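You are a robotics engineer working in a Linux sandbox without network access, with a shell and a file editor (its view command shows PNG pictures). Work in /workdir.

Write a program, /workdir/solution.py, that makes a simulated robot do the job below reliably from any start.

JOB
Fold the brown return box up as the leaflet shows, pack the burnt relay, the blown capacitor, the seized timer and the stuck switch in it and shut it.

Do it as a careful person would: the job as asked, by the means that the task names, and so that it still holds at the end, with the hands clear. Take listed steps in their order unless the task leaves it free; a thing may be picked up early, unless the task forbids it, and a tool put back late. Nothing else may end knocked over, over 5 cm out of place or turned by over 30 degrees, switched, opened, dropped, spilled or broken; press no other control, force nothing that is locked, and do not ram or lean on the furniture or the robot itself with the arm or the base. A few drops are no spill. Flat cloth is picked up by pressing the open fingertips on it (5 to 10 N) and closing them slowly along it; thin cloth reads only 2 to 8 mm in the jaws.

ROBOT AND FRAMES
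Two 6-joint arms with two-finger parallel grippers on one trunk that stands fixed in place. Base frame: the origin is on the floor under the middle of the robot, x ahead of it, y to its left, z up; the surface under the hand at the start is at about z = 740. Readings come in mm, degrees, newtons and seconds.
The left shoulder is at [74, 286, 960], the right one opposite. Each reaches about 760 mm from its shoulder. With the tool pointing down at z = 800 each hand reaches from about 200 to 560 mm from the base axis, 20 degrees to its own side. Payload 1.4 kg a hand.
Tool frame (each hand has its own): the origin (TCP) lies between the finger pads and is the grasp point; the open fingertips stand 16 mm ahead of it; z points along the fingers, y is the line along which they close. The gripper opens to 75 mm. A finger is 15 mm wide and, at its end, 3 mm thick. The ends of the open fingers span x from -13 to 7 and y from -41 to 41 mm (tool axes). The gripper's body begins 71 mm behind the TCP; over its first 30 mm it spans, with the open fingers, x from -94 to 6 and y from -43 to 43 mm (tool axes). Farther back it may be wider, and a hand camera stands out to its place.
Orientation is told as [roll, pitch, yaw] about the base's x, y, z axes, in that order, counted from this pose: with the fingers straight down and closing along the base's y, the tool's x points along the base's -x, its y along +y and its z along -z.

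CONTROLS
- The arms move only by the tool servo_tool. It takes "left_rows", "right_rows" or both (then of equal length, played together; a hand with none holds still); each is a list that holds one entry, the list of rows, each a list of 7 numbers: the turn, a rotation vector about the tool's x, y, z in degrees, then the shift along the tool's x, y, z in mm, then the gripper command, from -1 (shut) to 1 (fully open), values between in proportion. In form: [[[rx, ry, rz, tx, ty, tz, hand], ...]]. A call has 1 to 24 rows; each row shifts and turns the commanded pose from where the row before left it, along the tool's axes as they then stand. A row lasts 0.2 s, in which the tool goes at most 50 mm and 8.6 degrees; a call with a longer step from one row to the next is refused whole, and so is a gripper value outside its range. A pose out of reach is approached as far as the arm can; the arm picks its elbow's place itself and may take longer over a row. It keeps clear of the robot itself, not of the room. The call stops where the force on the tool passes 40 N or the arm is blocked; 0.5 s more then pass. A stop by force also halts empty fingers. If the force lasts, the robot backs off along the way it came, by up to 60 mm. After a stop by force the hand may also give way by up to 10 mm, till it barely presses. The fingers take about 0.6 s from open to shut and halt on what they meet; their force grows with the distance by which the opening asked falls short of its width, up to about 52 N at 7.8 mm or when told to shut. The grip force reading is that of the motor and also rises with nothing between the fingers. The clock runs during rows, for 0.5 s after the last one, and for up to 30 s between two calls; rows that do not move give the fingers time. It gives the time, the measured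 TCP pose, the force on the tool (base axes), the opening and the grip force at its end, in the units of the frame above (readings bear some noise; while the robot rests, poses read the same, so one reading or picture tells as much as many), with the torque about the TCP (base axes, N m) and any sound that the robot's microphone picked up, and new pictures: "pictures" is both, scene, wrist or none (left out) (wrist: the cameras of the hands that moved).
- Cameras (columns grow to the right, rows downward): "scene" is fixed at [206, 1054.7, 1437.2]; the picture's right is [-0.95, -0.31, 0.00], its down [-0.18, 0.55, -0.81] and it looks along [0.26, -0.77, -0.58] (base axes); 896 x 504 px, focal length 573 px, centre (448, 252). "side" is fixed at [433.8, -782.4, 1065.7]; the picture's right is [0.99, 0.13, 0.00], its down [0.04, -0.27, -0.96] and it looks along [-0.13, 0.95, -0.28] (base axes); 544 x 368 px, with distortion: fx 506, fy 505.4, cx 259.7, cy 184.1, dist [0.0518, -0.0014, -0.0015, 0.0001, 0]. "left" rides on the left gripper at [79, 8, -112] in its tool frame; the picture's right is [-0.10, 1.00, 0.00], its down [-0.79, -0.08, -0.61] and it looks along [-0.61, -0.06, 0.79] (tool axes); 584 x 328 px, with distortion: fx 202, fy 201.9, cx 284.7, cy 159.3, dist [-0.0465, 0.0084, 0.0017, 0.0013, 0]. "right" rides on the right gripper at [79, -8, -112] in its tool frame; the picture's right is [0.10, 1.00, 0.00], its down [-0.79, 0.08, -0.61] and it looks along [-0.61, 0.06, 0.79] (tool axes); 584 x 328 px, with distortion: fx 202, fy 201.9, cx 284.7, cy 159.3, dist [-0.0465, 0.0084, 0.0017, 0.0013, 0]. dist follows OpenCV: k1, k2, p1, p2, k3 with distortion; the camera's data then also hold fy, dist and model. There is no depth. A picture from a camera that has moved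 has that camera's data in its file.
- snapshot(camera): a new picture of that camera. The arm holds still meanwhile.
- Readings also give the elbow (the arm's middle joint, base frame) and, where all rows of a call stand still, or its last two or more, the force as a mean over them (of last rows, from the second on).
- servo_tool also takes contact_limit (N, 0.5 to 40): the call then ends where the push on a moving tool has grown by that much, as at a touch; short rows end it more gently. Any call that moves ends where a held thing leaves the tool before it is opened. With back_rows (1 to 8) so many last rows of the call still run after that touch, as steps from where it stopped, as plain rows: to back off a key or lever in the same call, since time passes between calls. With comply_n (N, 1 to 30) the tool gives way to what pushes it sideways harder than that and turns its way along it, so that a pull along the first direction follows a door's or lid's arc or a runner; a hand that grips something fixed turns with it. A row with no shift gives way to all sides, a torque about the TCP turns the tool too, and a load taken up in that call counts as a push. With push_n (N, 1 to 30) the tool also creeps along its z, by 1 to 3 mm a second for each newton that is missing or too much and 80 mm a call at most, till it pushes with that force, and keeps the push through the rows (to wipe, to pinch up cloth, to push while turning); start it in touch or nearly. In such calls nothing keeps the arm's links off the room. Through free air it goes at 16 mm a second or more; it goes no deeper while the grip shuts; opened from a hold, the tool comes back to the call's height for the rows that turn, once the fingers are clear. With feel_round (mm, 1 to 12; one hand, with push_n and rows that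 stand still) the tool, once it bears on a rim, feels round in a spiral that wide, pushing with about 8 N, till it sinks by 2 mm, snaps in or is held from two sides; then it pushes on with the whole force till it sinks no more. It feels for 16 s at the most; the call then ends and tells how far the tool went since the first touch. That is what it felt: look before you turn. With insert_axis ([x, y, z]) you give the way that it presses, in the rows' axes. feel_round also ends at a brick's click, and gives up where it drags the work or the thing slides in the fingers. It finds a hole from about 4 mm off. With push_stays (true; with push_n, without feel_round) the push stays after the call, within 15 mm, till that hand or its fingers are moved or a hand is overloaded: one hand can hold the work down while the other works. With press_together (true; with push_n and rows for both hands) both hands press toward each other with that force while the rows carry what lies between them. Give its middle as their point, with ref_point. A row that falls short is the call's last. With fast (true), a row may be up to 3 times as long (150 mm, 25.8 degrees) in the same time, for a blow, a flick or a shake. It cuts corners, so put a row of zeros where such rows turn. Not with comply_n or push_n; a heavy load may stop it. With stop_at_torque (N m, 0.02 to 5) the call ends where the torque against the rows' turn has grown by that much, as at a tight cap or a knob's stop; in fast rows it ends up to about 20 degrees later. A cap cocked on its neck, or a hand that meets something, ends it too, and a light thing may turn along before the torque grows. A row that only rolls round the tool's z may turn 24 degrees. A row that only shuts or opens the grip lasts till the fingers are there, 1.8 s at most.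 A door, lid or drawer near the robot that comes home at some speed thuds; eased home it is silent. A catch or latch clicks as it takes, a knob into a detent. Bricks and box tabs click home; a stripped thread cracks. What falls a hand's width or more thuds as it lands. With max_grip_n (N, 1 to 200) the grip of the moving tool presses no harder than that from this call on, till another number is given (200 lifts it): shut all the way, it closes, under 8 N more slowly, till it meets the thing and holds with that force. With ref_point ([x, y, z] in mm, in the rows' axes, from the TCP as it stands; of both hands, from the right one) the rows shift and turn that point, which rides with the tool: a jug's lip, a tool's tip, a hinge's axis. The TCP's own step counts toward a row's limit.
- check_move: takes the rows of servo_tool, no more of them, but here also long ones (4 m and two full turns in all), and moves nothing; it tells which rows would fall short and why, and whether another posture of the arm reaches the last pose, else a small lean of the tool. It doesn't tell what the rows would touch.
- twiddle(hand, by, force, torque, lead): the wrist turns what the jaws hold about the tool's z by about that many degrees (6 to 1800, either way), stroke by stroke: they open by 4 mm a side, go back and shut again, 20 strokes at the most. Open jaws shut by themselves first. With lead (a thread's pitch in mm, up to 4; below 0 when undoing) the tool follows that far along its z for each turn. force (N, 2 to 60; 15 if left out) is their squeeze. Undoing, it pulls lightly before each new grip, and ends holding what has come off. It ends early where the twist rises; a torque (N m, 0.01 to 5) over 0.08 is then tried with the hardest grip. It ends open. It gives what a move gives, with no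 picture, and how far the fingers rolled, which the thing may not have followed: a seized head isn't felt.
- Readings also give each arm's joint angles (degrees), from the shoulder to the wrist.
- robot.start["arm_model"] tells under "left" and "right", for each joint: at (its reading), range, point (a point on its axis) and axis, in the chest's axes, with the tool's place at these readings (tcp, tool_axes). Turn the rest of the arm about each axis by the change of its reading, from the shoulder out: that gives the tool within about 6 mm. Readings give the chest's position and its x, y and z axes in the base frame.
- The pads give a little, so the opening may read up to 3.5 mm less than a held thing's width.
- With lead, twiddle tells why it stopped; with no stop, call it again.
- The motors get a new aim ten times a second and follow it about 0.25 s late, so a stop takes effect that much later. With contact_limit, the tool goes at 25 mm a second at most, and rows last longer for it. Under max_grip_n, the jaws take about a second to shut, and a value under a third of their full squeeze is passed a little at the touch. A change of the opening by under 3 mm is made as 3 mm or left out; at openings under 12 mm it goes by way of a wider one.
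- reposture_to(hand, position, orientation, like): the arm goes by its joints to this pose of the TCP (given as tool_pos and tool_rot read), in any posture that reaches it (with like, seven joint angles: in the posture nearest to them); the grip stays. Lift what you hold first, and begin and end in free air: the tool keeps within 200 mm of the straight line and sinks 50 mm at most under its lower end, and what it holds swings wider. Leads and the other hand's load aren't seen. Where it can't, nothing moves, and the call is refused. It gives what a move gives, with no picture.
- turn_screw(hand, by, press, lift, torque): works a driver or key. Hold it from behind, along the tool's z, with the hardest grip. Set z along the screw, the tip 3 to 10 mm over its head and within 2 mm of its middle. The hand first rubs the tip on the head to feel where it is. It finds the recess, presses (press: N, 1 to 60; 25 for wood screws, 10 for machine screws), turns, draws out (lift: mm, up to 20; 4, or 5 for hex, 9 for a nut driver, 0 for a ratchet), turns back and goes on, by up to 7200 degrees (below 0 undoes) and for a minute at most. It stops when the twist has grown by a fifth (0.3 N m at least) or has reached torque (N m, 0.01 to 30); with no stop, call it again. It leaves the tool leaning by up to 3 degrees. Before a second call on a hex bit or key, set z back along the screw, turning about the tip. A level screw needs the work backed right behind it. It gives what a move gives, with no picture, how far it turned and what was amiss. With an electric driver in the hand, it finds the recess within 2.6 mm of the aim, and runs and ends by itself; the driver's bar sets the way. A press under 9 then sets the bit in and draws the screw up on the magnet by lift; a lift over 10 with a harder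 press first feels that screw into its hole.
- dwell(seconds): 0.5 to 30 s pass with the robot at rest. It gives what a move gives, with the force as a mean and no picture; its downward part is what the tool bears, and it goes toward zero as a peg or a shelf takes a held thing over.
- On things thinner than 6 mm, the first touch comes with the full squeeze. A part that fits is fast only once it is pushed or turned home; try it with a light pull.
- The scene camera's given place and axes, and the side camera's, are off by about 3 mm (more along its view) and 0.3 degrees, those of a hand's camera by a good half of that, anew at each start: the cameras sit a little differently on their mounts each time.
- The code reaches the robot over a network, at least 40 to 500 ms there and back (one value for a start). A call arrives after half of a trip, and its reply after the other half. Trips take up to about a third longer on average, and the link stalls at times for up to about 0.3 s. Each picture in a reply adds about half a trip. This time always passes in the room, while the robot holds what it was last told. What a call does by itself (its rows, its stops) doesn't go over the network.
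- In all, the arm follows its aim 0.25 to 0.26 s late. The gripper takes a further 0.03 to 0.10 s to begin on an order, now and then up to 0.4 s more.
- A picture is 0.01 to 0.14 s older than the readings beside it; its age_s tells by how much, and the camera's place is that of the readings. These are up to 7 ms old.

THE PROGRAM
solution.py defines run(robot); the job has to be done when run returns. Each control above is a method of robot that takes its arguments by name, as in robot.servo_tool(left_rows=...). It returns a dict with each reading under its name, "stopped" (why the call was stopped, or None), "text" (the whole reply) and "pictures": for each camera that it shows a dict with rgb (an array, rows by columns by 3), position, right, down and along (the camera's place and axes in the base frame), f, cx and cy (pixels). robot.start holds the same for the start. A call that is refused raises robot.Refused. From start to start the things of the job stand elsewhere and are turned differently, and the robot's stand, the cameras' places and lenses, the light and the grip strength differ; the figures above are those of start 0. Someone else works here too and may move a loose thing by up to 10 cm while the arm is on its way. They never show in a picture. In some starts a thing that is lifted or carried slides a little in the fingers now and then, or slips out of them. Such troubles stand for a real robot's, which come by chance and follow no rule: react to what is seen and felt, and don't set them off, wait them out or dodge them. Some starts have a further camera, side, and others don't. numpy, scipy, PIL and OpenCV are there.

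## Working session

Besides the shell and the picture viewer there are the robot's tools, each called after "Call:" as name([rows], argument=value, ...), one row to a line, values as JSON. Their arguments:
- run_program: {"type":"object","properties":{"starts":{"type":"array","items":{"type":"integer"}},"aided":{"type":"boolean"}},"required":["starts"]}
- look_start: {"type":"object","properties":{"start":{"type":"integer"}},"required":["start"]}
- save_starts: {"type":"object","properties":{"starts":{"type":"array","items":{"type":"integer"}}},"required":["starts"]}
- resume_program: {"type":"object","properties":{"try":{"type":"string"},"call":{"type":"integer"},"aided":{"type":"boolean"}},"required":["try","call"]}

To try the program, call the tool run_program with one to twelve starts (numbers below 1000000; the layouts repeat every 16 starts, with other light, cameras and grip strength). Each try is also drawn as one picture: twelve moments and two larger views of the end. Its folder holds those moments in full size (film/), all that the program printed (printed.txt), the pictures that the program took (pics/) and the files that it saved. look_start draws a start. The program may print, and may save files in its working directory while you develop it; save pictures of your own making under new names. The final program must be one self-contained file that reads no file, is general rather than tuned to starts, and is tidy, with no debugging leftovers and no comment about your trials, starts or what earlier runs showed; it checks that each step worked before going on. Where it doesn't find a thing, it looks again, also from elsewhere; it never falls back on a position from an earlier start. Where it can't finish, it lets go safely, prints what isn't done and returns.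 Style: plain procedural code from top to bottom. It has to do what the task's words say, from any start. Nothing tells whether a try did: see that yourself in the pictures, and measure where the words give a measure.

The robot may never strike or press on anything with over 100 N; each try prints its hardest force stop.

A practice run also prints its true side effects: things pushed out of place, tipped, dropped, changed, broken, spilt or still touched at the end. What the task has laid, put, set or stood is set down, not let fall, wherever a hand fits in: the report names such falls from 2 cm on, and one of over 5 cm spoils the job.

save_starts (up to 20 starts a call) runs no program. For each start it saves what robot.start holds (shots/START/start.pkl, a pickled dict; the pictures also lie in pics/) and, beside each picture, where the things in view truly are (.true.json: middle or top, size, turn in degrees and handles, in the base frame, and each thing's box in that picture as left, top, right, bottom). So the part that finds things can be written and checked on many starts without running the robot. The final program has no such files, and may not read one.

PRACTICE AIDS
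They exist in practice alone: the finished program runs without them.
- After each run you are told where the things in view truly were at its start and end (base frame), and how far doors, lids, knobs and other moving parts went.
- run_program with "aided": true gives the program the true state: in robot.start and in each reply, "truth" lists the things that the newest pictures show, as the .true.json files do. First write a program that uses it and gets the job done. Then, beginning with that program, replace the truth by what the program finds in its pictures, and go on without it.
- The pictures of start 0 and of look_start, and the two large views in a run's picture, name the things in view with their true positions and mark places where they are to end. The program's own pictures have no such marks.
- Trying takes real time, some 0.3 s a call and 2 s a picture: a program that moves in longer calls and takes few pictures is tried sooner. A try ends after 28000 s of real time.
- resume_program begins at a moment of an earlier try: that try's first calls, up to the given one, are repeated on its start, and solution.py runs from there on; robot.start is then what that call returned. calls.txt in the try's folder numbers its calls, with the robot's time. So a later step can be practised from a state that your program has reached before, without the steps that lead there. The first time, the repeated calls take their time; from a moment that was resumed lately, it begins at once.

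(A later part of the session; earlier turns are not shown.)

```bash
cd /workdir; cat p/a_arm.py
```

```text
"""Folds the return box as its leaflet shows, packs the four failed parts and shuts it.

Lengths are in mm, angles in degrees, forces in N. Points of the box are told as (u, v, z):
u across it to the right, v from the middle of its floor toward the lid, z up from the table.
"""
import re
from itertools import product
from types import SimpleNamespace

import cv2
import numpy as np
from scipy.spatial.transform import Rotation

TABLE = 740.0
UP = np.array([0.0, 0.0, 1.0])
HANDS = ('left', 'right')
SIGN = {'left': -1, 'right': 1}
OTHER = {'left': 'right', 'right': 'left'}
DOWN = np.diag([-1.0, 1.0, -1.0])       # tool axes with the fingers straight down
TIP = np.array([0.0, 0.0, 16.0])        # the shut fingertips, in tool axes
STIFFNESS = np.array([80, 80, 80, 10, 10, 10.0])        # of the joints, N m per radian
LIMITS = np.array([[-148, 173], [-88, 118], [2, 175], [-88, 88], [2, 178], [-118, 118.0]])
EASY = LIMITS + np.array([[6, -6], [6, -6], [40, -8], [4, -4], [6, -6], [5, -5]])

BULK = np.array([(x, y * side, z) for side in (-1, 1) for x, y, z in (      # corners of a hand and its camera
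    (96, 29, -99), (110, 29, -117), (76, 29, -143), (-96, 45, -71), (6, 45, -71), (6, 45, -130), (-80, 45, -130))])
BALLS = np.array([(4, 50, -3, 43), (4, -50, -3, 43), (-40, 0, -78, 117), (105, 0, -126, 41)])    # its room at the trunk

S = SimpleNamespace()       # all that the program knows at the moment


class Trouble(Exception):
    """A step that could not be done."""


# ---------------------------------------------------------------- geometry

def unit(v):
    v = np.asarray(v, float)
    return v / np.linalg.norm(v, axis=-1, keepdims=True)


def cos(a):
    return np.cos(np.radians(a))


def sin(a):
    return np.sin(np.radians(a))


def heading(v):
    return np.degrees(np.arctan2(v[1], v[0]))


def way(a):
    return np.array([cos(a), sin(a), 0.0])


def wrap(a, period=360):
    return (a + period / 2) % period - period / 2


def apart(place, others):
    """How far a place is from the nearest of some others, as seen from above."""
    return min([np.linalg.norm((place - other)[:2]) for other in others] + [999])


def turn(axis, a):
    return Rotation.from_rotvec(unit(axis) * np.radians(a)).as_matrix()


def upright(yaw=0, lean=0, toward=(1, 0, 0)):
    """Tool axes with the fingers down and turned by yaw, their tips then swung toward a side."""
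    return turn(np.cross(toward, UP), lean) @ turn(UP, yaw) @ DOWN


def shoulder(hand):
    return np.array([60.0, -300.0 * SIGN[hand], TABLE])


def across(hand, place, line, lean=0, toward=None):
    """Tool axes with the jaws closing along a line, the tips swung against it by lean."""
    bearing = heading(place - shoulder(hand))
    yaw = bearing + wrap(heading(line) - 90 - bearing, 180)
    return upright(yaw, lean, -line if toward is None else toward)


# ---------------------------------------------------------------- the arms

def arm_pose(hand, q):
    """TCP, tool axes, and a point and the axis of each joint, at the joint angles q."""
    s = SIGN[hand]
    points = np.array([[60, 0, 919], [80, 0, 960], [80, 0, 1224], [325, 0, 1284], [365, 0, 1210],
                       [325, 0, 1174.7], [280.8, 0, 1043.7]]) - [0, 300 * s, 0]
    axes = np.array([[0, 0, s], [0, 1, 0], [0, 1, 0], [0, 1, 0], [-s, 0, 0], [0, 0, -s]], float)
    turns = Rotation.from_rotvec(axes * np.radians(q - [0, 0, 90, 90, 90, 0])[:, None]).as_matrix()
    R, t, at, along = np.eye(3), np.zeros(3), [], []
    for point, axis, T in zip(points, axes, turns):
        at.append(R @ point + t)
        along.append(R @ axis)
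        R, t = R @ T, t + R @ (point - T @ point)
    return R @ points[6] + t, R @ DOWN, np.array(at), np.array(along)


def joints(hand):
    return np.array(S.reply[hand + '_joint angles'], float)[[0, 1, 3, 4, 5, 6]]


def converge(hand, tcp, R, q):
    """Joint angles near q for a pose, and by how much they miss it."""
    q = np.array(q, float)
    for _ in range(40):
        p, Q, at, along = arm_pose(hand, q)
        miss = np.r_[tcp - p, 200 * Rotation.from_matrix(R @ Q.T).as_rotvec()]
        if np.linalg.norm(miss) < 0.05:
            break
        J = np.vstack([np.cross(along, p - at).T, 200 * along.T])
        step = np.degrees(np.linalg.solve(J.T @ J + 50 * np.eye(6), J.T @ miss))
        q = np.clip(q + step * min(1, 20 / np.abs(step).max()), *LIMITS.T)
    return q, np.linalg.norm(miss)


def posture(hand, place, R, ref=TIP):
    """Joint angles that put the tool's point ref at a place, and by how much they miss it."""
    bearing = heading(place - shoulder(hand))
    roll = np.clip(wrap(bearing - heading(R[:, 1]) + 90) * SIGN[hand], -110, 110)
    return converge(hand, place - R @ ref, R, [bearing * SIGN[hand], 20, 90, 70, 90, roll])


def reaches(hand, place, R, ref=TIP):
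    """Whether the arm takes a pose with ease, clear of the table, of the robot's trunk and of the leaflet's board."""
    x, y, z = (place + (BALLS[:, :3] - ref) @ R.T).T
    beam = np.hypot(np.maximum(x - 120, 0), np.maximum(z - 848, 0)) - BALLS[:, 3]
    column = np.hypot(x[3] - 85, y[3] - shoulder(hand)[1]) - 35
    if (place + (BULK - ref) @ R.T)[:, 2].min() < TABLE + 8 or min(*beam, column) < S.margin:
        return False
    q, miss = posture(hand, np.asarray(place, float), R, ref)
    x, y, z = (S.board[:, None] - arm_pose(hand, q)[2][3:]).T
    board = np.hypot(np.maximum(x * cos(30) - z * sin(30), 0), np.maximum(y, 0))
    return miss < 0.5 and np.all(q > EASY[:, 0]) and np.all(q < EASY[:, 1]) and board.min() > 70


def swing_to_reach(hand, axis, poses, ref=TIP, most=40):
    """The least turn about an axis that lets the arm reach all the poses."""
    for a in sorted(range(-most, most + 1, 5), key=abs):
        T = turn(axis, a)
        if all(reaches(hand, place, T @ R, ref) for place, R in poses):
            return T
    raise Trouble('the %s hand cannot reach its work' % hand)


def read_pose(hand):
    R = Rotation.from_euler('xyz', S.reply[hand + '_tool_rot'], degrees=True).as_matrix() @ DOWN
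    return np.array(S.reply[hand + '_tool_pos'], float), R


def tip(hand, ref=TIP):
    p, R = read_pose(hand)
    return p + R @ ref


def aim(hand, ref=TIP):
    p, R = S.command[hand]
    return p + R @ ref


def force(hand):
    return np.array(S.reply[hand + '_force'], float)


def opening(hand):
    return S.reply[hand + '_opening']


def pad(R, side, gap):
    """The end of the finger that lies toward a side, in tool axes, with the jaws open by gap."""
    return TIP + [0, np.sign(R[:, 1] @ side) * gap / 2, 0]


def to(place, R=None, gap=None, rows=0):
    """A waypoint; what is None stays as it is."""
    return place, R, gap, rows


def pressing(hand, place, R, F, ref=TIP, gap=None, rows=0):
    """The waypoint that makes the soft arm press with the force F while it rests at a place."""
    q, _ = posture(hand, place, R, ref)
    p0, Q0, at, along = arm_pose(hand, q)
    p, Q, _, _ = arm_pose(hand, q + np.degrees(np.cross(along, place - at) @ F / 1000 / STIFFNESS))
    return to(place + p + Q @ ref - p0 - Q0 @ ref, Q @ Q0.T @ R, gap, rows)


def spread(hand, path, ref, step, swing):
    """Poses of the TCP and openings, one for each row, along the waypoints of the point ref."""
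    (p, R), gap = S.command[hand], S.gap[hand]
    poses = []
    for place, Q, new_gap, rows in path:
        start = p + R @ ref
        place = start if place is None else np.asarray(place, float)
        new_gap = gap if new_gap is None else new_gap
        twist = Rotation.from_matrix(R.T @ (R if Q is None else Q)).as_rotvec()
        far, angle = np.linalg.norm(place - start), np.degrees(np.linalg.norm(twist))
        n = int(max(rows - 1, far / step - 0.01, angle / swing, (far + angle) / 48, 0)) + 1
        for k in np.arange(1, n + 1) / n:
            Rk = R @ Rotation.from_rotvec(twist * k).as_matrix()
            poses.append((start + (place - start) * k - Rk @ ref, Rk, gap + (new_gap - gap) * k))
        p, R, gap = poses[-1]
    return poses


def at_trunk():
    return "robot's body" in S.reply['text']


def command_reached(hand, before, row, shortfall):
    """Sets the command to where the robot left it in a row that fell short by so many mm and degrees."""
    (p, R, _), (q, Q, S.gap[hand]) = before, row
    twist = Rotation.from_matrix(Q.T @ R).as_rotvec()
    back = np.minimum(shortfall / (np.array([np.linalg.norm(p - q), np.degrees(np.linalg.norm(twist))]) + 1e-6), 1)
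    S.command[hand] = q + back[0] * (p - q), Q @ Rotation.from_rotvec(back[1] * twist).as_matrix()


def play(plans, **options):
    """Sends the poses of one hand or both as rows. Tells whether they all ran."""
    total = max(map(len, plans.values()))
    for first in range(0, total, 24):
        rows, sent = {}, {}
        for hand, poses in plans.items():
            sent[hand] = [(*S.command[hand], S.gap[hand])] + [
                poses[min(k, len(poses) - 1)] for k in range(first, min(first + 24, total))]
            rows[hand + '_rows'] = [[
                [float(x) for x in (*np.degrees(Rotation.from_matrix(R.T @ Q).as_rotvec()), *(R.T @ (q - p)),
                                    np.clip(gap / 37.5 - 1, -1, 1))]
                for (p, R, _), (q, Q, gap) in zip(sent[hand], sent[hand][1:])]]
        S.reply = S.robot.servo_tool(**rows, **options)
        S.clicks += S.reply['text'].count('click')
        S.margin = min(S.margin + 4 * at_trunk(), 32)
        short = re.search(r'(left|right) hand out of reach.*?row (\d+).*?short by ([\d.]+) mm and ([\d.]+)', S.reply['text'])
        for hand in plans:
            last = int(short[2]) if short else len(sent[hand]) - 1
            shortfall = short.group(3, 4) if short and short[1] == hand else (0, 0)
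            command_reached(hand, *sent[hand][last - 1:last + 1], np.array(shortfall, float))
        if S.reply['stopped']:
            S.command = {hand: read_pose(hand) for hand in HANDS}
            for hand in S.pinned.keys() - plans.keys():
                move(hand, [pressing(hand, tip(hand), *S.pinned[hand][1:])], step=12)
        if S.reply['stopped'] or short:
            return False
    return True


def move(hand, path, ref=TIP, step=25, swing=8, **options):
    return play({hand: spread(hand, path, ref, step, swing)}, **options)


def lifted(hand, place, R, ref, clear):
    """A place raised to a clear height, and drawn in as far as the arm needs there; and the joint angles."""
    place = place + UP * max(0, TABLE + clear - place[2])
    for _ in range(8):
        q, miss = posture(hand, place, R, ref)
        if miss < 1 and q[2] > 30:
            break
        place = place + 15 * unit((shoulder(hand) - place) * [1, 1, 0])
    return place, q, miss


def route(hand, place, R, gap=None, ref=TIP, clear=100):
    """Waypoints up to a clear height, over by the joints, and down to a place."""
    start, Q = aim(hand, ref), S.command[hand][1]
    if np.linalg.norm((start - place)[:2]) < 30 and np.trace(Q.T @ R) > 2.8:
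        return [to(place, R, gap)]
    if hand == 'left' and fold('back wall') > 25 and min(start[1], place[1]) < 120:
        clear = max(clear, 190)     # over the raised lid
    a, qa, miss = lifted(hand, start, Q, ref, clear)
    if miss > 2:
        a, qa = start, joints(hand)
    b, qb, miss = lifted(hand, place, R, ref, clear)
    if miss > 2:
        raise Trouble('the %s hand cannot reach its work' % hand)
    path = [to(a)] if a[2] > start[2] + 1 else []
    n = int(np.abs(qb - qa).max() / 7) + 1
    for k in range(1, n):
        p, Q, _, _ = arm_pose(hand, qa + (qb - qa) * k / n)
        p = p + Q @ ref
        path.append(to([p[0], p[1], np.clip(p[2], min(a[2], b[2]), max(a[2], b[2]) + 30)], Q))
    return path + [to(b, R, gap)] + ([to(place)] if np.linalg.norm(b - place) > 1 else [])


def go(hand, place, R, gap=None, ref=TIP, clear=100):
    """Takes a hand through free air to a place."""
    for _ in range(2):
        move(hand, route(hand, place, R, gap, ref, clear), ref, step=40, swing=8.4)
        if np.linalg.norm(tip(hand, ref) - place) < 25:
            return
        if np.linalg.norm(lag(hand, ref)) > 22:
            S.command[hand] = read_pose(hand)
        if at_trunk():
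            move(hand, [to(tip(hand) + [60, 0, 10])])
        elif 'other arm' in S.reply['text']:
            move(hand, [to(tip(hand) + [-15, -70 * SIGN[hand], 0])])
    raise Trouble('the %s hand was stopped on its way' % hand)


def go_both(left, right, clear=100):
    """Takes both hands through free air, each to its (place, axes, opening)."""
    goals = dict(zip(HANDS, (left, right)))
    play({hand: spread(hand, route(hand, *goal, clear=clear), TIP, 40, 8.4) for hand, goal in goals.items()})
    for hand in sorted(HANDS, key=lambda hand: hand + ' hand out of reach' in S.reply['text']):
        if np.linalg.norm(tip(hand) - goals[hand][0]) > 25:
            go(hand, *goals[hand], clear=clear)


def lag(hand, ref=TIP):
    """How far the command is ahead of where the hand has got to."""
    return aim(hand, ref) - tip(hand, ref)


def settle(hand, place, ref=TIP):
    """Makes up for what a hand in free air falls short of a place."""
    if np.linalg.norm(place - tip(hand, ref)) > 2.5:
        move(hand, [to(place + lag(hand, ref))], ref, step=15)


def grip(hand, newtons):
    move(hand, [to(None, gap=0)], max_grip_n=newtons)
    return opening(hand)


def release(hand, gap, away):
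    """Opens the jaws where the hand is and draws it away."""
    move(hand, [to(None, gap=gap), to(tip(hand) + away)], step=20)


def resting(hand):
    """A place, axes and opening that keep a hand out of the way and out of the pictures."""
    return np.array([215.0, -420.0 * SIGN[hand], TABLE + 190]), upright(-35 * SIGN[hand]), 0


def rest(hand):
    if np.linalg.norm(tip(hand) - resting(hand)[0]) > 40:
        go(hand, *resting(hand), clear=150)


def pin(hand, place, R, push=14, shove=0):
    """Holds the card down with the shut fingers, which stand over the place. That also tells the table's height."""
    ahead, F = lag(hand) * [1, 1, 0], shove - push * UP
    S.pinned[hand] = place, R, F
    if not move(hand, [to(place + ahead + 15 * UP), to(place + ahead - 3 * UP), pressing(hand, place + ahead, R, F)], step=12):
        raise Trouble('the %s hand could not hold the card down' % hand)
    if tip(hand)[2] < TABLE + 16:
        S.offset[hand][2] = tip(hand)[2] - TABLE - 2.5


def unpin(hand):
    if hand in S.pinned:
        place, R, _ = S.pinned.pop(hand)
        move(hand, [to(tip(hand) - 5 * UP, R), to(place + 100 * UP)])
```

```bash
cd /workdir; cat p/c_look.py
```

```text
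def merit(view, fit):
    return support(view, fit)[0]


def believable(view, fit, least=0.65):
    _, length, share = support(view, fit)
    return length > 12 and share > least


def shadow_pattern(view, fit, cell, half):
    """A map round the box of the ground that it hides from a camera (1), and of a rim round that (-1)."""
    shape = np.zeros((2 * half + 1, 2 * half + 1), np.uint8)
    for panel, R, t in zip(PANELS, *panel_frames(fit, view.pivot)):
        rays = np.array(panel[4], float) @ R[:, :2].T + t - view.position
        shadow = view.position + rays * ((TABLE - view.position[2]) / np.minimum(rays[:, 2:], -20))
        cv2.fillConvexPoly(shape, np.round((shadow - fit[:3])[:, 1::-1] / cell + half).astype(np.int32), 1)
    return (2.0 * shape - cv2.dilate(shape, np.ones((9, 9)))).astype(np.float32)


def search(view, fit, spin, far):
    """Fits, within spin and far of the one given, whose shadows on the table cover most card and least else.

    The shadow of a tall box changes its shape from place to place, so the ground is gone over in parts."""
    cell, half, parts = 5, 76, 3 if fold('back wall') > 20 else 1
    near, found = cell * (far // cell // parts + 1), {}
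    for shift in product(near * np.arange(1 - parts, parts, 2), repeat=2):
        x, y = fit[:2] + shift - near - cell * half
        size = 2 * (near + cell * half) + 1
        evidence = sample(view, (2 * view.card - 1) * view.free, table_grid(x, x + size, y, y + size, cell))
        for change in np.arange(-spin, spin + 1, 5):
            trial = np.r_[fit[:2] + shift, fit[2:FOLDS], fit[FOLDS] + change, fit[FOLDS + 1:]]
            scores = cv2.matchTemplate(evidence, shadow_pattern(view, trial, cell, half), cv2.TM_CCORR)
            _, score, _, (j, i) = cv2.minMaxLoc(scores)
            trial[:2] += np.array([i, j]) * cell - near
            found[score] = trial
    return [found[score] for score in sorted(found)[-5:]]


def fit_view(view, shift=8, spin=1.5, unsure=()):
    """The best fit of the box near where it is believed to be; unsure gives folds with their ranges."""
    guess = S.fit.copy()
    guess[2:6] = TABLE + S.offset[view.camera][2], 0, 0, S.twist.get(view.camera, 0)
    tilt = (2, 3, 3, 2) if view.camera in HANDS else (1, 0.01, 0.01, 0.01)
    doubt = np.r_[shift, shift, tilt, spin, np.where(S.creased[1:], 3, 0.3)]
    loose = doubt.copy()
    ranges = [(FOLDS + NAMES.index(name), low, high) for name, low, high in unsure]
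    for k, low, high in ranges:
        loose[k] = min(8, (high - low) / 4)

    def worth(fit):
        return merit(view, fit) - 0.5 * (((fit - guess) / doubt)[:FOLDS + 1] ** 2).sum() - 0.04 * np.abs(fit - guess).sum()

    def folded(fit, k, a):
        return np.r_[fit[:k], a, fit[k + 1:]]

    def varied(fit):
        return [fit] + [folded(fit, k, a) for k, low, high in ranges[:1] for a in np.arange(low + 8, high, 20)]

    def round_about(radius, step):
        return [guess + np.pad(radius * way(a)[:2], (0, len(guess) - 2)) for a in range(45, 405, step)]

    undone = guess.copy()
    for k, low, high in ranges[1:]:
        undone[k] = np.clip(S.former[k], low, high)
    fit = max([refine(view, start, start, loose) for start in varied(guess)], key=worth)
    for starts in (round_about(1.5 * shift, 90), varied(undone) * bool(S.attempt), round_about(3 * shift, 60)):
        if support(view, fit)[2] < 0.93:
            fit = max([fit] + [refine(view, start, np.r_[guess[:2], start[2:]], loose) for start in starts], key=worth)
    for k, low, high in ranges:
        fit = max([folded(fit, k, a) for a in (fit[k], *np.arange(low, high + 1, 4))], key=worth)
        guess[k], doubt[k] = fit[k], 5
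    return refine(view, fit, guess, doubt, (0.2, 0.1, 0.05)) if unsure else fit


def believe(fit):
    S.fit, S.origin, S.heading = fit, fit[:3], fit[FOLDS]
    S.U, S.V = way(S.heading - 90), way(S.heading)


def go_by(camera):
    """Shifts the believed place of the box to where a camera has it: each camera and its hand are a little off."""
    believe(np.r_[S.fit[:2] + S.offset[camera][:2] - S.offset[S.camera][:2], TABLE + S.offset[camera][2], S.fit[3:]])
    S.camera = camera


def adopt(fit, unsure):
    """Believes a fit's place of the box and, of its folds, those that were in doubt."""
    told = [name in [other for other, _, _ in unsure] for name in NAMES[1:]]
    believe(np.r_[fit[:FOLDS + 1], np.where(told, fit[FOLDS + 1:], S.fit[FOLDS + 1:])])


def locate(view, spin=30, far=130, least=0.65):
    """Looks for the box farther afield in one view. Tells whether it is there.

    The folds that the present step has worked on may have come out otherwise than expected, or not at all."""
    go_by(view.camera)
    before, unsure = S.fit, [(name, -60 * ('ear' in name), 112) for name in S.changed]
    fits = []
    for folded in (before, S.former)[:1 + bool(unsure)]:
        trials = []
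        for S.fit in search(view, np.r_[before[:3], 0, 0, 0, before[FOLDS], folded[FOLDS + 1:]], spin, far):
            trials.append(fit_view(view, 10, 4))
        S.fit = max(trials, key=lambda fit: merit(view, fit))
        fits += [(merit(view, S.fit), S.fit, [])] if folded is before else []
        if unsure:
            fit = fit_view(view, 14, 4, unsure)
            fits.append((0.9 * merit(view, fit) - 1, fit, unsure))
    _, fit, unsure = max(fits, key=lambda item: item[0])
    believe(before)
    if believable(view, fit, least):
        adopt(fit, unsure)
    return believable(view, fit, least)


def look(camera, shift=8, spin=1.5, unsure=()):
    """Takes a picture and finds the box as that camera has it; a box far from its place stops the step."""
    view = take_view(camera)
    share = (0.5 if camera in S.compared else 1) * (camera != S.camera)
    shift = shift if camera in S.compared else 16
    go_by(camera)
    before = S.fit
    fit = fit_view(view, shift, spin, unsure)
    if not believable(view, fit):
        found = locate(take_view('scene'))
        go_by(camera)
        if not found:
            raise Trouble('the box was lost from sight')
        fit = fit_view(view, 14, 2, unsure)
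    if believable(view, fit):
        adopt(fit, unsure)
    else:
        astray = apart(S.origin, [before[:3]]) > 30
        believe(before)
        if unsure or astray:
            raise Trouble('the box is not as it should be')
    if apart(S.origin, [before[:3]]) > 25 + 2 * shift:
        raise Trouble('the box has been moved')
    S.offset[camera] += (S.origin - before[:3]) * [share, share, 0]
    S.twist[camera] += 0.5 * (S.fit[5] - S.twist[camera])
    S.askew[camera] = S.fit[3:6].copy()
    S.compared.add(camera)
    return view


def find_again():
    """Looks for the box from above with each camera in turn. The scene camera shows a raised lid poorly."""
    for hand in HANDS:
        unpin(hand)
        rest(hand)
    tall = fold('back wall') > 20
    spin = 40 if tall else 90 if S.creased.any() else 180
    cameras = [(hand, k) for k in range(3) for hand in HANDS[::-1]]
    cameras.insert(3 * tall, ('scene', 0))
    for least, (camera, k) in product((0.8, 0.65) if tall else [0.65], cameras):
        if camera in HANDS:
            place, R, gap = lookout(camera, k)
            go(camera, place + 30 * tall * UP, R, gap, clear=200)
        view = take_view(camera)
        if camera in HANDS:
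            go(camera, *resting(camera), clear=200)
        if locate(view, spin, 200, least):
            return
    raise Trouble('the box is not to be seen')


def lookout(hand, k=0):
    """A place, axes and opening from which a hand's camera sees much of the table."""
    x, y, lean = ((300, 150, 15), (410, 130, -5), (310, 340, 5))[k]
    return np.array([x, -y * SIGN[hand], TABLE + 210]), upright(0, lean, (-1, 0, 0)), 75


def at(u, v, z=0):
    return S.origin + u * S.U + v * S.V + z * UP


def in_box(point):
    return np.array([S.U, S.V, UP]) @ (point - S.origin)


def fold(name):
    return S.fit[FOLDS + NAMES.index(name)]


def creased(name):
    return bool(S.creased[NAMES.index(name)])


def expect(name, angle):
    S.fit[FOLDS + NAMES.index(name)] = angle
    S.creased[NAMES.index(name)] = True
    S.changed = [other for other in NAMES if other == name or other in S.changed]


def on_panel(name, u, v, lift=0, folds=()):
    """Where a point of the flat blank is now, or would be with some folds at other angles."""
    fit = np.r_[S.fit[:3], 0, 0, 0, S.fit[FOLDS:]]
    for other, angle in dict(folds).items():
        fit[FOLDS + NAMES.index(other)] = angle
    R, t = panel_frames(fit, S.origin)
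    return R[NAMES.index(name)] @ [u, v, lift] + t[NAMES.index(name)]


# ---------------------------------------------------------------- finding the parts

PARTS = {'burnt relay': (40, 32, (5, 8)),       # length, width, and the middle as told from the red label
         'blown capacitor': (47, 33, (0, 7)),
         'seized timer': (54, 44, (11, 11)),
         'stuck switch': (42, 26, (0, 0))}
PART_TOP = 20.5


def righted(view, error):
    """The view with its camera turned back by the error found for it."""
    T = Rotation.from_rotvec(np.radians(error)).as_matrix().T
    return SimpleNamespace(**{**vars(view), 'position': view.pivot + T @ (view.position - view.pivot),
                              'right': T @ view.right, 'down': T @ view.down, 'along': T @ view.along})


def redness(colour):
    red, green, blue = np.moveaxis(colour, -1, 0)
    return (red - green - np.maximum(green - blue, 0)) / (red + green + 0.15)


def red_marks(view, x0, x1, y0, y1, height=PART_TOP):
    """Middle, direction, length and breadth of each red patch at the height of a part's top."""
    grid = table_grid(x0, x1, y0, y1, 1, height)
    red = cv2.GaussianBlur(sample(view, redness(view.colour) * view.free, grid), (0, 0), 1.5)
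    cores = red > np.maximum(0.055, 0.5 * cv2.dilate(red, np.ones((25, 25))))
    count, labels, stats, _ = cv2.connectedComponentsWithStats(cores.astype(np.uint8))
    marks = []
    for k in range(1, count):
        if 45 < stats[k, 4] < 750:
            points = grid[labels == k]
            spreads, axes = np.linalg.eigh(np.cov(points[:, :2].T))
            marks.append((points.mean(0), heading(axes[:, 1]), *np.sqrt(12 * np.abs(spreads[::-1]))))
    return marks


def patch(view, image, middle, yaw, xs, ys):
    x, y = np.meshgrid(xs, ys, indexing='ij')
    return sample(view, image, middle + x[..., None] * way(yaw) + y[..., None] * way(yaw + 90))


def outline_merit(view, middle, yaw, length, width):
    """How well a top of that size, lying there, is marked out by edges and free of them inside."""
    logs = np.log(patch(view, view.colour, middle, yaw, np.arange(-34, 35), np.arange(-34, 35)) + 0.08)
    a, b, total = round(length / 2), round(width / 2), 0
    for image, a, b in ((logs, a, b), (logs.transpose(1, 0, 2), b, a)):
        steps = np.tanh(5 * np.abs(image[3:] - image[:-3]).max(2))[:, 37 - b:32 + b]
        lines = np.percentile(steps, 30, axis=1)
        total += lines[31 - a:35 - a].max() + lines[31 + a:35 + a].max() - lines[37 - a:29 + a].mean()
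    return total / 4


def parts_near(view, place, far=130, height=PART_TOP):
    """The parts that a close view shows round a place: name, middle and direction of each."""
    parts = []
    for label, yaw, length, breadth in red_marks(view, place[0] - far, place[0] + far,
                                                 place[1] - far, place[1] + far, height):
        if not (17 < length < 38 and length > 1.5 * breadth):
            continue
        red, _, blue = np.median(patch(view, view.colour, label, yaw, np.arange(-16, 17), [-9, 9]), (0, 1))
        options = []
        for name, (long, wide, (dx, dy)) in PARTS.items():
            for a in yaw + np.array([0, -5, 5, 180, 175, 185]):
                middle = label + dx * way(a) + dy * way(a + 90)
                dot = redness(patch(view, view.colour, label, a, np.arange(23, 28), np.arange(18, 23))).mean() > 0.1
                sign = {'seized timer': 2 * dot - 1, 'stuck switch': 2 * (blue - red > 0.15 * (blue + red)) - 1}
                options.append((outline_merit(view, middle, a, long, wide) + 0.6 * sign.get(name, 0), name, middle, a))
        score, name, middle, a = max(options, key=lambda option: option[0])
        if score > 0.25:
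            parts.append(SimpleNamespace(name=name, place=middle * [1, 1, 0] + TABLE * UP, yaw=a, size=PARTS[name][:2]))
    if height == PART_TOP and apart(place, [part.place for part in parts]) > 35:
        parts += lumps_near(view, place, parts)
    return sorted(parts, key=lambda part: apart(place, [part.place]))


def lumps_near(view, place, parts):
    """Other things of a part's size, found by their sharp edges: after a fall a part may hide its label."""
    plain = view.free * (view.card < 0.7)
    for part in parts:
        corners = [part.place + turn(UP, part.yaw) @ (np.array([part.size[0] / 2 + 3, part.size[1] / 2 + 3, PART_TOP]) * corner)
                   for corner in product((-1, 1), (-1, 1), (0, 1))]
        cv2.fillConvexPoly(plain, cv2.convexHull(project(view, corners).astype(np.int32)), 0)
    grid = table_grid(max(place[0] - 110, 225), place[0] + 120, max(place[1] - 110, -375), place[1] + 120, 1, 13)
    light = sample(view, view.light, grid)
    (dx, dy), soft = (np.gradient(cv2.GaussianBlur(light, (0, 0), blur)) for blur in (1.2, 4))
    edges = (np.hypot(dx, dy) - 1.2 * np.hypot(*soft) > 0.018) & (cv2.erode(sample(view, plain, grid), np.ones((7, 7))) > 0.99)
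    count, labels = cv2.connectedComponents(cv2.dilate(edges.astype(np.uint8), np.ones((11, 11))))
    lumps = []
    for own in (edges & (labels == k) for k in range(1, count)):
        yaw = np.angle(((dx + 1j * dy)[own] ** 4).sum(), deg=True) / 4
        axes = np.array([way(yaw), way(yaw + 90)])
        low, high = np.percentile(grid[own] @ axes.T, [1, 99], axis=0)
        middle, size = (low + high) / 2 @ axes + TABLE * UP, high - low
        if own.sum() > 280 and 20 < min(size) and max(size) < 85 and apart(middle, [part.place for part in parts]) > 38:
            lumps.append(SimpleNamespace(name='fallen part', place=middle, yaw=yaw + 90 * (size[1] > size[0]), size=(54, 47)))
    return lumps


def spot_parts(views, right_end):
    """Rough places of the parts in distant views."""
    spots = []
    for view in views:
        for middle, _, length, _ in red_marks(view, 130, 780, right_end, 240):
            ring = patch(view, view.colour, middle, 0, [-45, 0, 45], [-45, 0, 45]).reshape(-1, 3)
            plain = (np.ptp(ring, axis=1) < 0.2 * ring.max(1)) & (ring.min(1) > 0.2)
            if length < 40 and plain.sum() >= 3 and on_free_ground(middle):
                spots.append((np.linalg.norm(middle - view.position) / view.f, middle - PART_TOP * UP))
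    places = []
    for _, place in sorted(spots, key=lambda spot: spot[0]):
        if all(np.linalg.norm(place - other) > 42 for other in places):
            places.append(place)
    return places


def upright_view(view):
    """A hand camera's view, set right by the box if that is in it."""
    fit = fit_view(view, 14, 0.5)
    return righted(view, fit[3:6]) if believable(view, fit) else view


def on_free_ground(points):
    """Whether points keep out of the far left of the table, where the leaflet stands, or within the blank's first place."""
    return (points[..., None, :2] <= S.bounds).all(-1).any(-1)
```

```bash
cd /workdir; sed -n 345,412p p/e_fold.py; cat p/z_debug.py; cat x_cap.py; cat build.py
```

```text
        expect(name, angle)
    for push in (4, 7, 9):
        move('right', [straddling(K, -3, 35, 46, 36, push, 3)], step=10)
        for z, gap, lean, down in ((34, 34, 32, 5), (33, 28, 22, 9), (30, 28, 0, 12), (16, 28, 0, 12), (12, 28, 0, 18)):
            if lean or tip('right')[2] > K.middle[2] + 15:
                move('right', [straddling(K, -3, z, gap, lean, push - np.interp(z, [16, 33], [2, 0]), down, 3)], step=10)
        if tip('right')[2] < K.middle[2] + 32:
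            break
        move('right', [straddling(K, -20, 52, 46, 0, 0, 0), straddling(K, -20, 32, 56, 50, 0, 0),
                       straddling(K, -3, 32, 56, 50, 5, 1)], step=12)
    else:
        raise Trouble('the inner wall would not go down')
    for gap in (22, 16, 10):
        move('right', [straddling(K, -3, 12, gap, 0, 1, 0, 2)])
    if not 6.5 < grip('right', 25) < 12:
        raise Trouble('the inner wall did not roll in')
    wall = tip('right') * [1, 1, 0] + ((K.middle[2] + S.origin[2]) / 2 + 25) * UP
    release('right', 20, wall - tip('right'))
    return wall


def seat_tabs(wall):
    """Holds the doubled wall lightly and pushes it down till both tabs have clicked."""
    R = across('right', wall, S.V)
    for u, squeeze, push in ((0, 9, 30), (0, 14, 35), (40, 12, 33), (-40, 12, 33)):
        if S.clicks < 2:
            move('right', [to(wall + u * S.U + lag('right'), R)], step=15)
            grip('right', squeeze)
            ahead = lag('right') * [1, 1, 0]
            move('right', [pressing('right', tip('right') + ahead - 0.25 * push * UP, R, -push * UP)], step=5)
            move('right', [to(tip('right') + ahead, R), to(None, gap=20)], step=15)
    release('right', 22 if S.clicks > 1 else 60, 70 * UP)
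    unpin('left')
    rest('left')
    if S.clicks < 2:
        raise Trouble('the tabs did not click into their slots')
    for name in ('front wall', 'wall top', 'inner wall', 'left front ear', 'right front ear', 'left side', 'right side'):
        expect(name, 90)


def square_top(wall):
    """Presses the top of the doubled wall square. It is narrow, and the fingertips may slide off it."""
    for aside in (2, -2, 6):
        top, R = wall + aside * S.V + 28 * UP, across('right', wall, S.U)
        move('right', [to(top + 18 * UP, R, 40)])
        settle('right', top + 12 * UP)
        ahead = lag('right') * [1, 1, 0]
        move('right', [to(top + ahead), pressing('right', top + ahead, R, -34 * UP)], step=5)
        borne = tip('right')[2] > wall[2]
        move('right', [to(top + ahead + 10 * (not borne) * UP, R), to(top + 45 * UP)], step=20)
        if borne:
            return


def fold_front():
    bring(MAIN_STATION)
    if fold('front wall') < 12:
        rock(-1)
        expect('front wall', 22)
    S.clicks = 0
    wall = roll_front(stand_front())
    seat_tabs(wall)
    square_top(wall)
    look('right', 14, 4)


# ---------------------------------------------------------------- the lid



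# ================================================================ DEVELOPMENT ONLY
import sys, time, pickle, base64, zlib, traceback
np.set_printoptions(precision=1, suppress=True, linewidth=250)
D = SimpleNamespace(t0=time.time(), file=open('log.txt', 'a'), T={}, looks=0, step='', n=0)
SHORT = {'right front ear': 'RFe', 'left front ear': 'LFe', 'right back ear': 'RBe', 'left back ear': 'LBe', 'right side': 'RS',
         'left side': 'LS', 'front wall': 'FW', 'wall top': 'WT', 'inner wall': 'IW', 'back wall': 'BW', 'lid': 'LID',
         'left lid wing': 'LW', 'right lid wing': 'RW', 'lid flap': 'FL', 'left wing': 'LW', 'right wing': 'RW', 'flap': 'FL'}
def log(*a):
    print(*a, file=D.file, flush=True)
def truth_line(r):
    T = {t['name'].replace('brown return box ', ''): t for t in r.get('truth') or []}
    D.T.update(T)
    s = ' '.join('%s=%.0f' % (SHORT[k], t['now']) for k, t in T.items() if k in SHORT and abs(t['now']) > 1.5)
    b = T.get('brown return box')
    return s + (' box(%.0f,%.0f,%.0f,%.0f t%s)' % (*b['centre'], b['yaw'] + 90, b['tilt']) if b else '')
def iv(v):
    return '(' + ','.join('%.0f' % x for x in v) + ')'
class Pictures(dict):
    def __missing__(s, k):
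        return None
_make_view = make_view
def make_view(camera, picture):
    return picture and _make_view(camera, picture)
class Proxy:
    def __init__(s, robot):
        s.r, s.start, s.Refused = robot, robot.start, robot.Refused
    def __getattr__(s, name):
        def call(**a):
            names = [f.name for f in traceback.extract_stack()[:-1]]
            names = [n for n in names[names.index('run_debug') + 1:] if n not in ('play', 'move', 'carry_out', 'look_debug', 'run_plain', '<listcomp>')]
            if name == 'servo_tool' and any(n in names[-1:] for n in PICS):
                a['pictures'] = 'wrist'
            r = getattr(s.r, name)(**a)
            D.n += 1
            old, S.reply = S.reply, r
            if name == 'servo_tool':
                kept = dict(S.command)
                for h in HANDS:
                    for row in a.get(h + '_rows', [[]])[0]:
                        p, R = S.command[h]
                        S.command[h] = p + R @ row[3:6], R @ Rotation.from_rotvec(np.radians(row[:3])).as_matrix()
                M = np.array([S.U, S.V, UP])
                hands = [h for h in HANDS if h + '_rows' in a]
                hands += [OTHER[hands[0]]] * (names[-2:] == ['fold_on_lid', 'pin'])
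                extra = [l[:230] for l in r['text'].split('\n') if not l.startswith(('left_', 'right_', 'time_s', 'chest', 'left joints', 'right joints', 'stops so far', 'picture'))]
                log(D.n, '%.0f/%.0f' % (time.time() - D.t0, r['time_s']), '>'.join(names[-2:]), 'r%d' % len(a[hands[0] + '_rows'][0]),
                    *['%s%s e%s F%s o%.0f' % (h[0].upper(), iv(in_box(tip(h))), iv(-M @ lag(h)), iv(M @ force(h)), opening(h)) for h in hands],
                    truth_line(r) if 'pictures' in a else '', *(['\n      !!', extra] if extra else []))
                S.command = kept
            elif name == 'snapshot':
                log(D.n, '   ', '>'.join(names[-3:-1]), a['camera'], 'TRUE', truth_line(r))
                D.shot = r
                pickle.dump((a['camera'], {**old, **r}, state()), open('shot%03d.pkl' % D.n, 'wb'))
            S.reply = old
            return r
        return call
def state():
    return pickle.loads(pickle.dumps({k: v for k, v in vars(S).items() if k not in ('robot', 'reply', 'room_at', 'first_views')}))
def fit_line():
    return ' '.join('%s=%.0f' % (SHORT[n], fold(n)) for n in NAMES[1:] if abs(fold(n)) > 1.5) + ' box(%.0f,%.0f,%.0f,%.0f) err%s off%s' % (*S.origin, S.heading, iv(S.fit[3:6]), iv(S.offset[S.camera]))
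_look, _locate, _carry_out, _parts_near, _spot_parts, _plan_push = look, locate, carry_out, parts_near, spot_parts, plan_push
def look_debug(camera, shift=8, spin=1.5, unsure=()):
    t = time.process_time()
    try:
        view = _look(camera, shift, spin, unsure)
        _, n, good = support(view, S.fit)
        log('        FIT', fit_line(), 'good %.2f of %d' % (good, n), [shift, spin, list(unsure)] if unsure else '', 'cpu %.1f' % (time.process_time() - t))
        return view
    except Trouble:
        log('        FIT failed', fit_line(), [shift, spin, list(unsure)])
        raise
look = look_debug
def locate(view, *a):
    found = _locate(view, *a)
    log('        LOCATE', view.camera, found, fit_line())
    return found
def true_parts():
    return ' '.join('%s%s' % (k.split()[1][:3], iv([*t['centre'], t['yaw'], t['tilt']])) for k, t in D.T.items() if k in PARTS)
def parts_near(*a):
    parts = _parts_near(*a)
    log('        PARTS', *['%s%s' % (p.name.split()[1][:3], iv([*p.place[:2], p.yaw])) for p in parts], '| TRUE', true_parts())
    return parts
_lid_is_shut = lid_is_shut
def lid_is_shut():
    done = _lid_is_shut()
    cam, r, _ = pickle.load(open('shot%03d.pkl' % D.n, 'rb'))
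    log('        FIT SHUT', done, fit_line(), 'good %.2f of %d' % support(make_view(cam, r['pictures'][cam]), S.fit)[:0:-1])
    return done
_flap_is_folded = flap_is_folded
def flap_is_folded():
    done = _flap_is_folded()
    log('        FIT FLAP', done)
    return done
def spot_parts(*a):
    spots = _spot_parts(*a)
    log('        SPOTS', *[iv(p[:2]) for p in spots], '| TRUE', true_parts())
    return spots
def plan_push(*a):
    t = time.process_time()
    push = _plan_push(*a)
    log('        PUSH', push, '->', pushed(box_pose(), push), 'cpu %.1f' % (time.process_time() - t))
    return push
def carry_out(what, *a):
    k = [s[0] for s in ALL_STEPS].index(what)
    n = D.n
    log('=====', k, what, 'after call', n)
    pickle.dump(state(), open('state%02d.pkl' % k, 'wb'))
    t = S.reply['time_s']
    done = _carry_out(what, *a)
    D.step += '%d:%s/%.0fs%s ' % (k, n, S.reply['time_s'] - t, '' if done else ' FAILED')
    return done
_print = print
def print(*a, **k):
    _print(*(a if 'file' in k else [str(x)[:110] if str(x).startswith('Not done') else x for x in a]), **k)
    if 'file' not in k:
        log('#####', *a)
ALL_STEPS = list(STEPS)
run_plain, _begin = run, begin
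def begin(robot):
    _begin(robot)
    truth_line(robot.start)
    D.n = D.spec[2]
    if D.spec[3]:
        vars(S).update(pickle.loads(zlib.decompress(base64.b64decode(D.spec[3]))))
        S.board = vars(S).get('board', np.array([[475, 285, 740.0]]))
        S.changed, S.former, S.margin = [], S.fit.copy(), 10
def run_debug(robot):
    D.spec = min(SPECS, key=lambda spec: abs(spec[0] - robot.start['time_s']))
    STEPS[:] = ALL_STEPS[D.spec[1]:LAST + 1]
    if D.spec[3]:
        robot.start['pictures'] = Pictures()
    try:
        run_plain(Proxy(robot))
    except Exception:
        print(traceback.format_exc()[-900:])
    print(D.step, 'real %.0f' % (time.time() - D.t0))
run = run_debug

_play_cap = play
def play(*a, **k):
    if S.reply['time_s'] > 1400:
        raise RuntimeError('capped')
    return _play_cap(*a, **k)
"""build.py final | [TRY:STEP[:CALL[:STATE]] ...] [last=N] [pics=a,b] [tries=N] [extra=f] [out=f]"""
import sys, base64, zlib, re, glob
src=''.join(open(f'/workdir/p/{f}.py').read() for f in ('a_arm','b_see','c_look','d_parts','e_fold'))
args=[a for a in sys.argv[1:] if '=' not in a]; opts=dict(a.split('=') for a in sys.argv[1:] if '=' in a)
if args[:1]!=['final']:
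    specs=[(0,0,0,'')]
    for a in args:
        d,first,*rest=a.split(':'); first=int(first); d=sorted(glob.glob(f'/workdir/runs/{d}*'))[0]
        k=int(rest[1]) if len(rest)>1 else first
        call=int(rest[0]) if rest and rest[0] else int(re.search(r'===== %d .* after call (\d+)'%k,open(d+'/log.txt').read())[1])
        t=float(re.search(r'^%d (\S+) s'%call,open(d+'/calls.txt').read(),re.M)[1])
        specs.append((t,first,call,base64.b64encode(zlib.compress(open(f'{d}/state{k:02d}.pkl','rb').read())).decode()))
        print('resume',d.split('/')[-1],'call',call,'t',t)
    src+=open('/workdir/p/z_debug.py').read()+f"LAST, PICS, SPECS = {opts.get('last',99)}, {opts['pics'].split(',') if 'pics' in opts else []}, {specs!r}\n"
    src+=f"ATTEMPTS = {opts.get('tries',2)}\n"
    if 'extra' in opts: src+=open(opts['extra']).read()
open(opts.get('out','/workdir/solution.py'),'w').write(src); compile(src,'solution.py','exec'); print(len(src.split('\n')),'lines')
```

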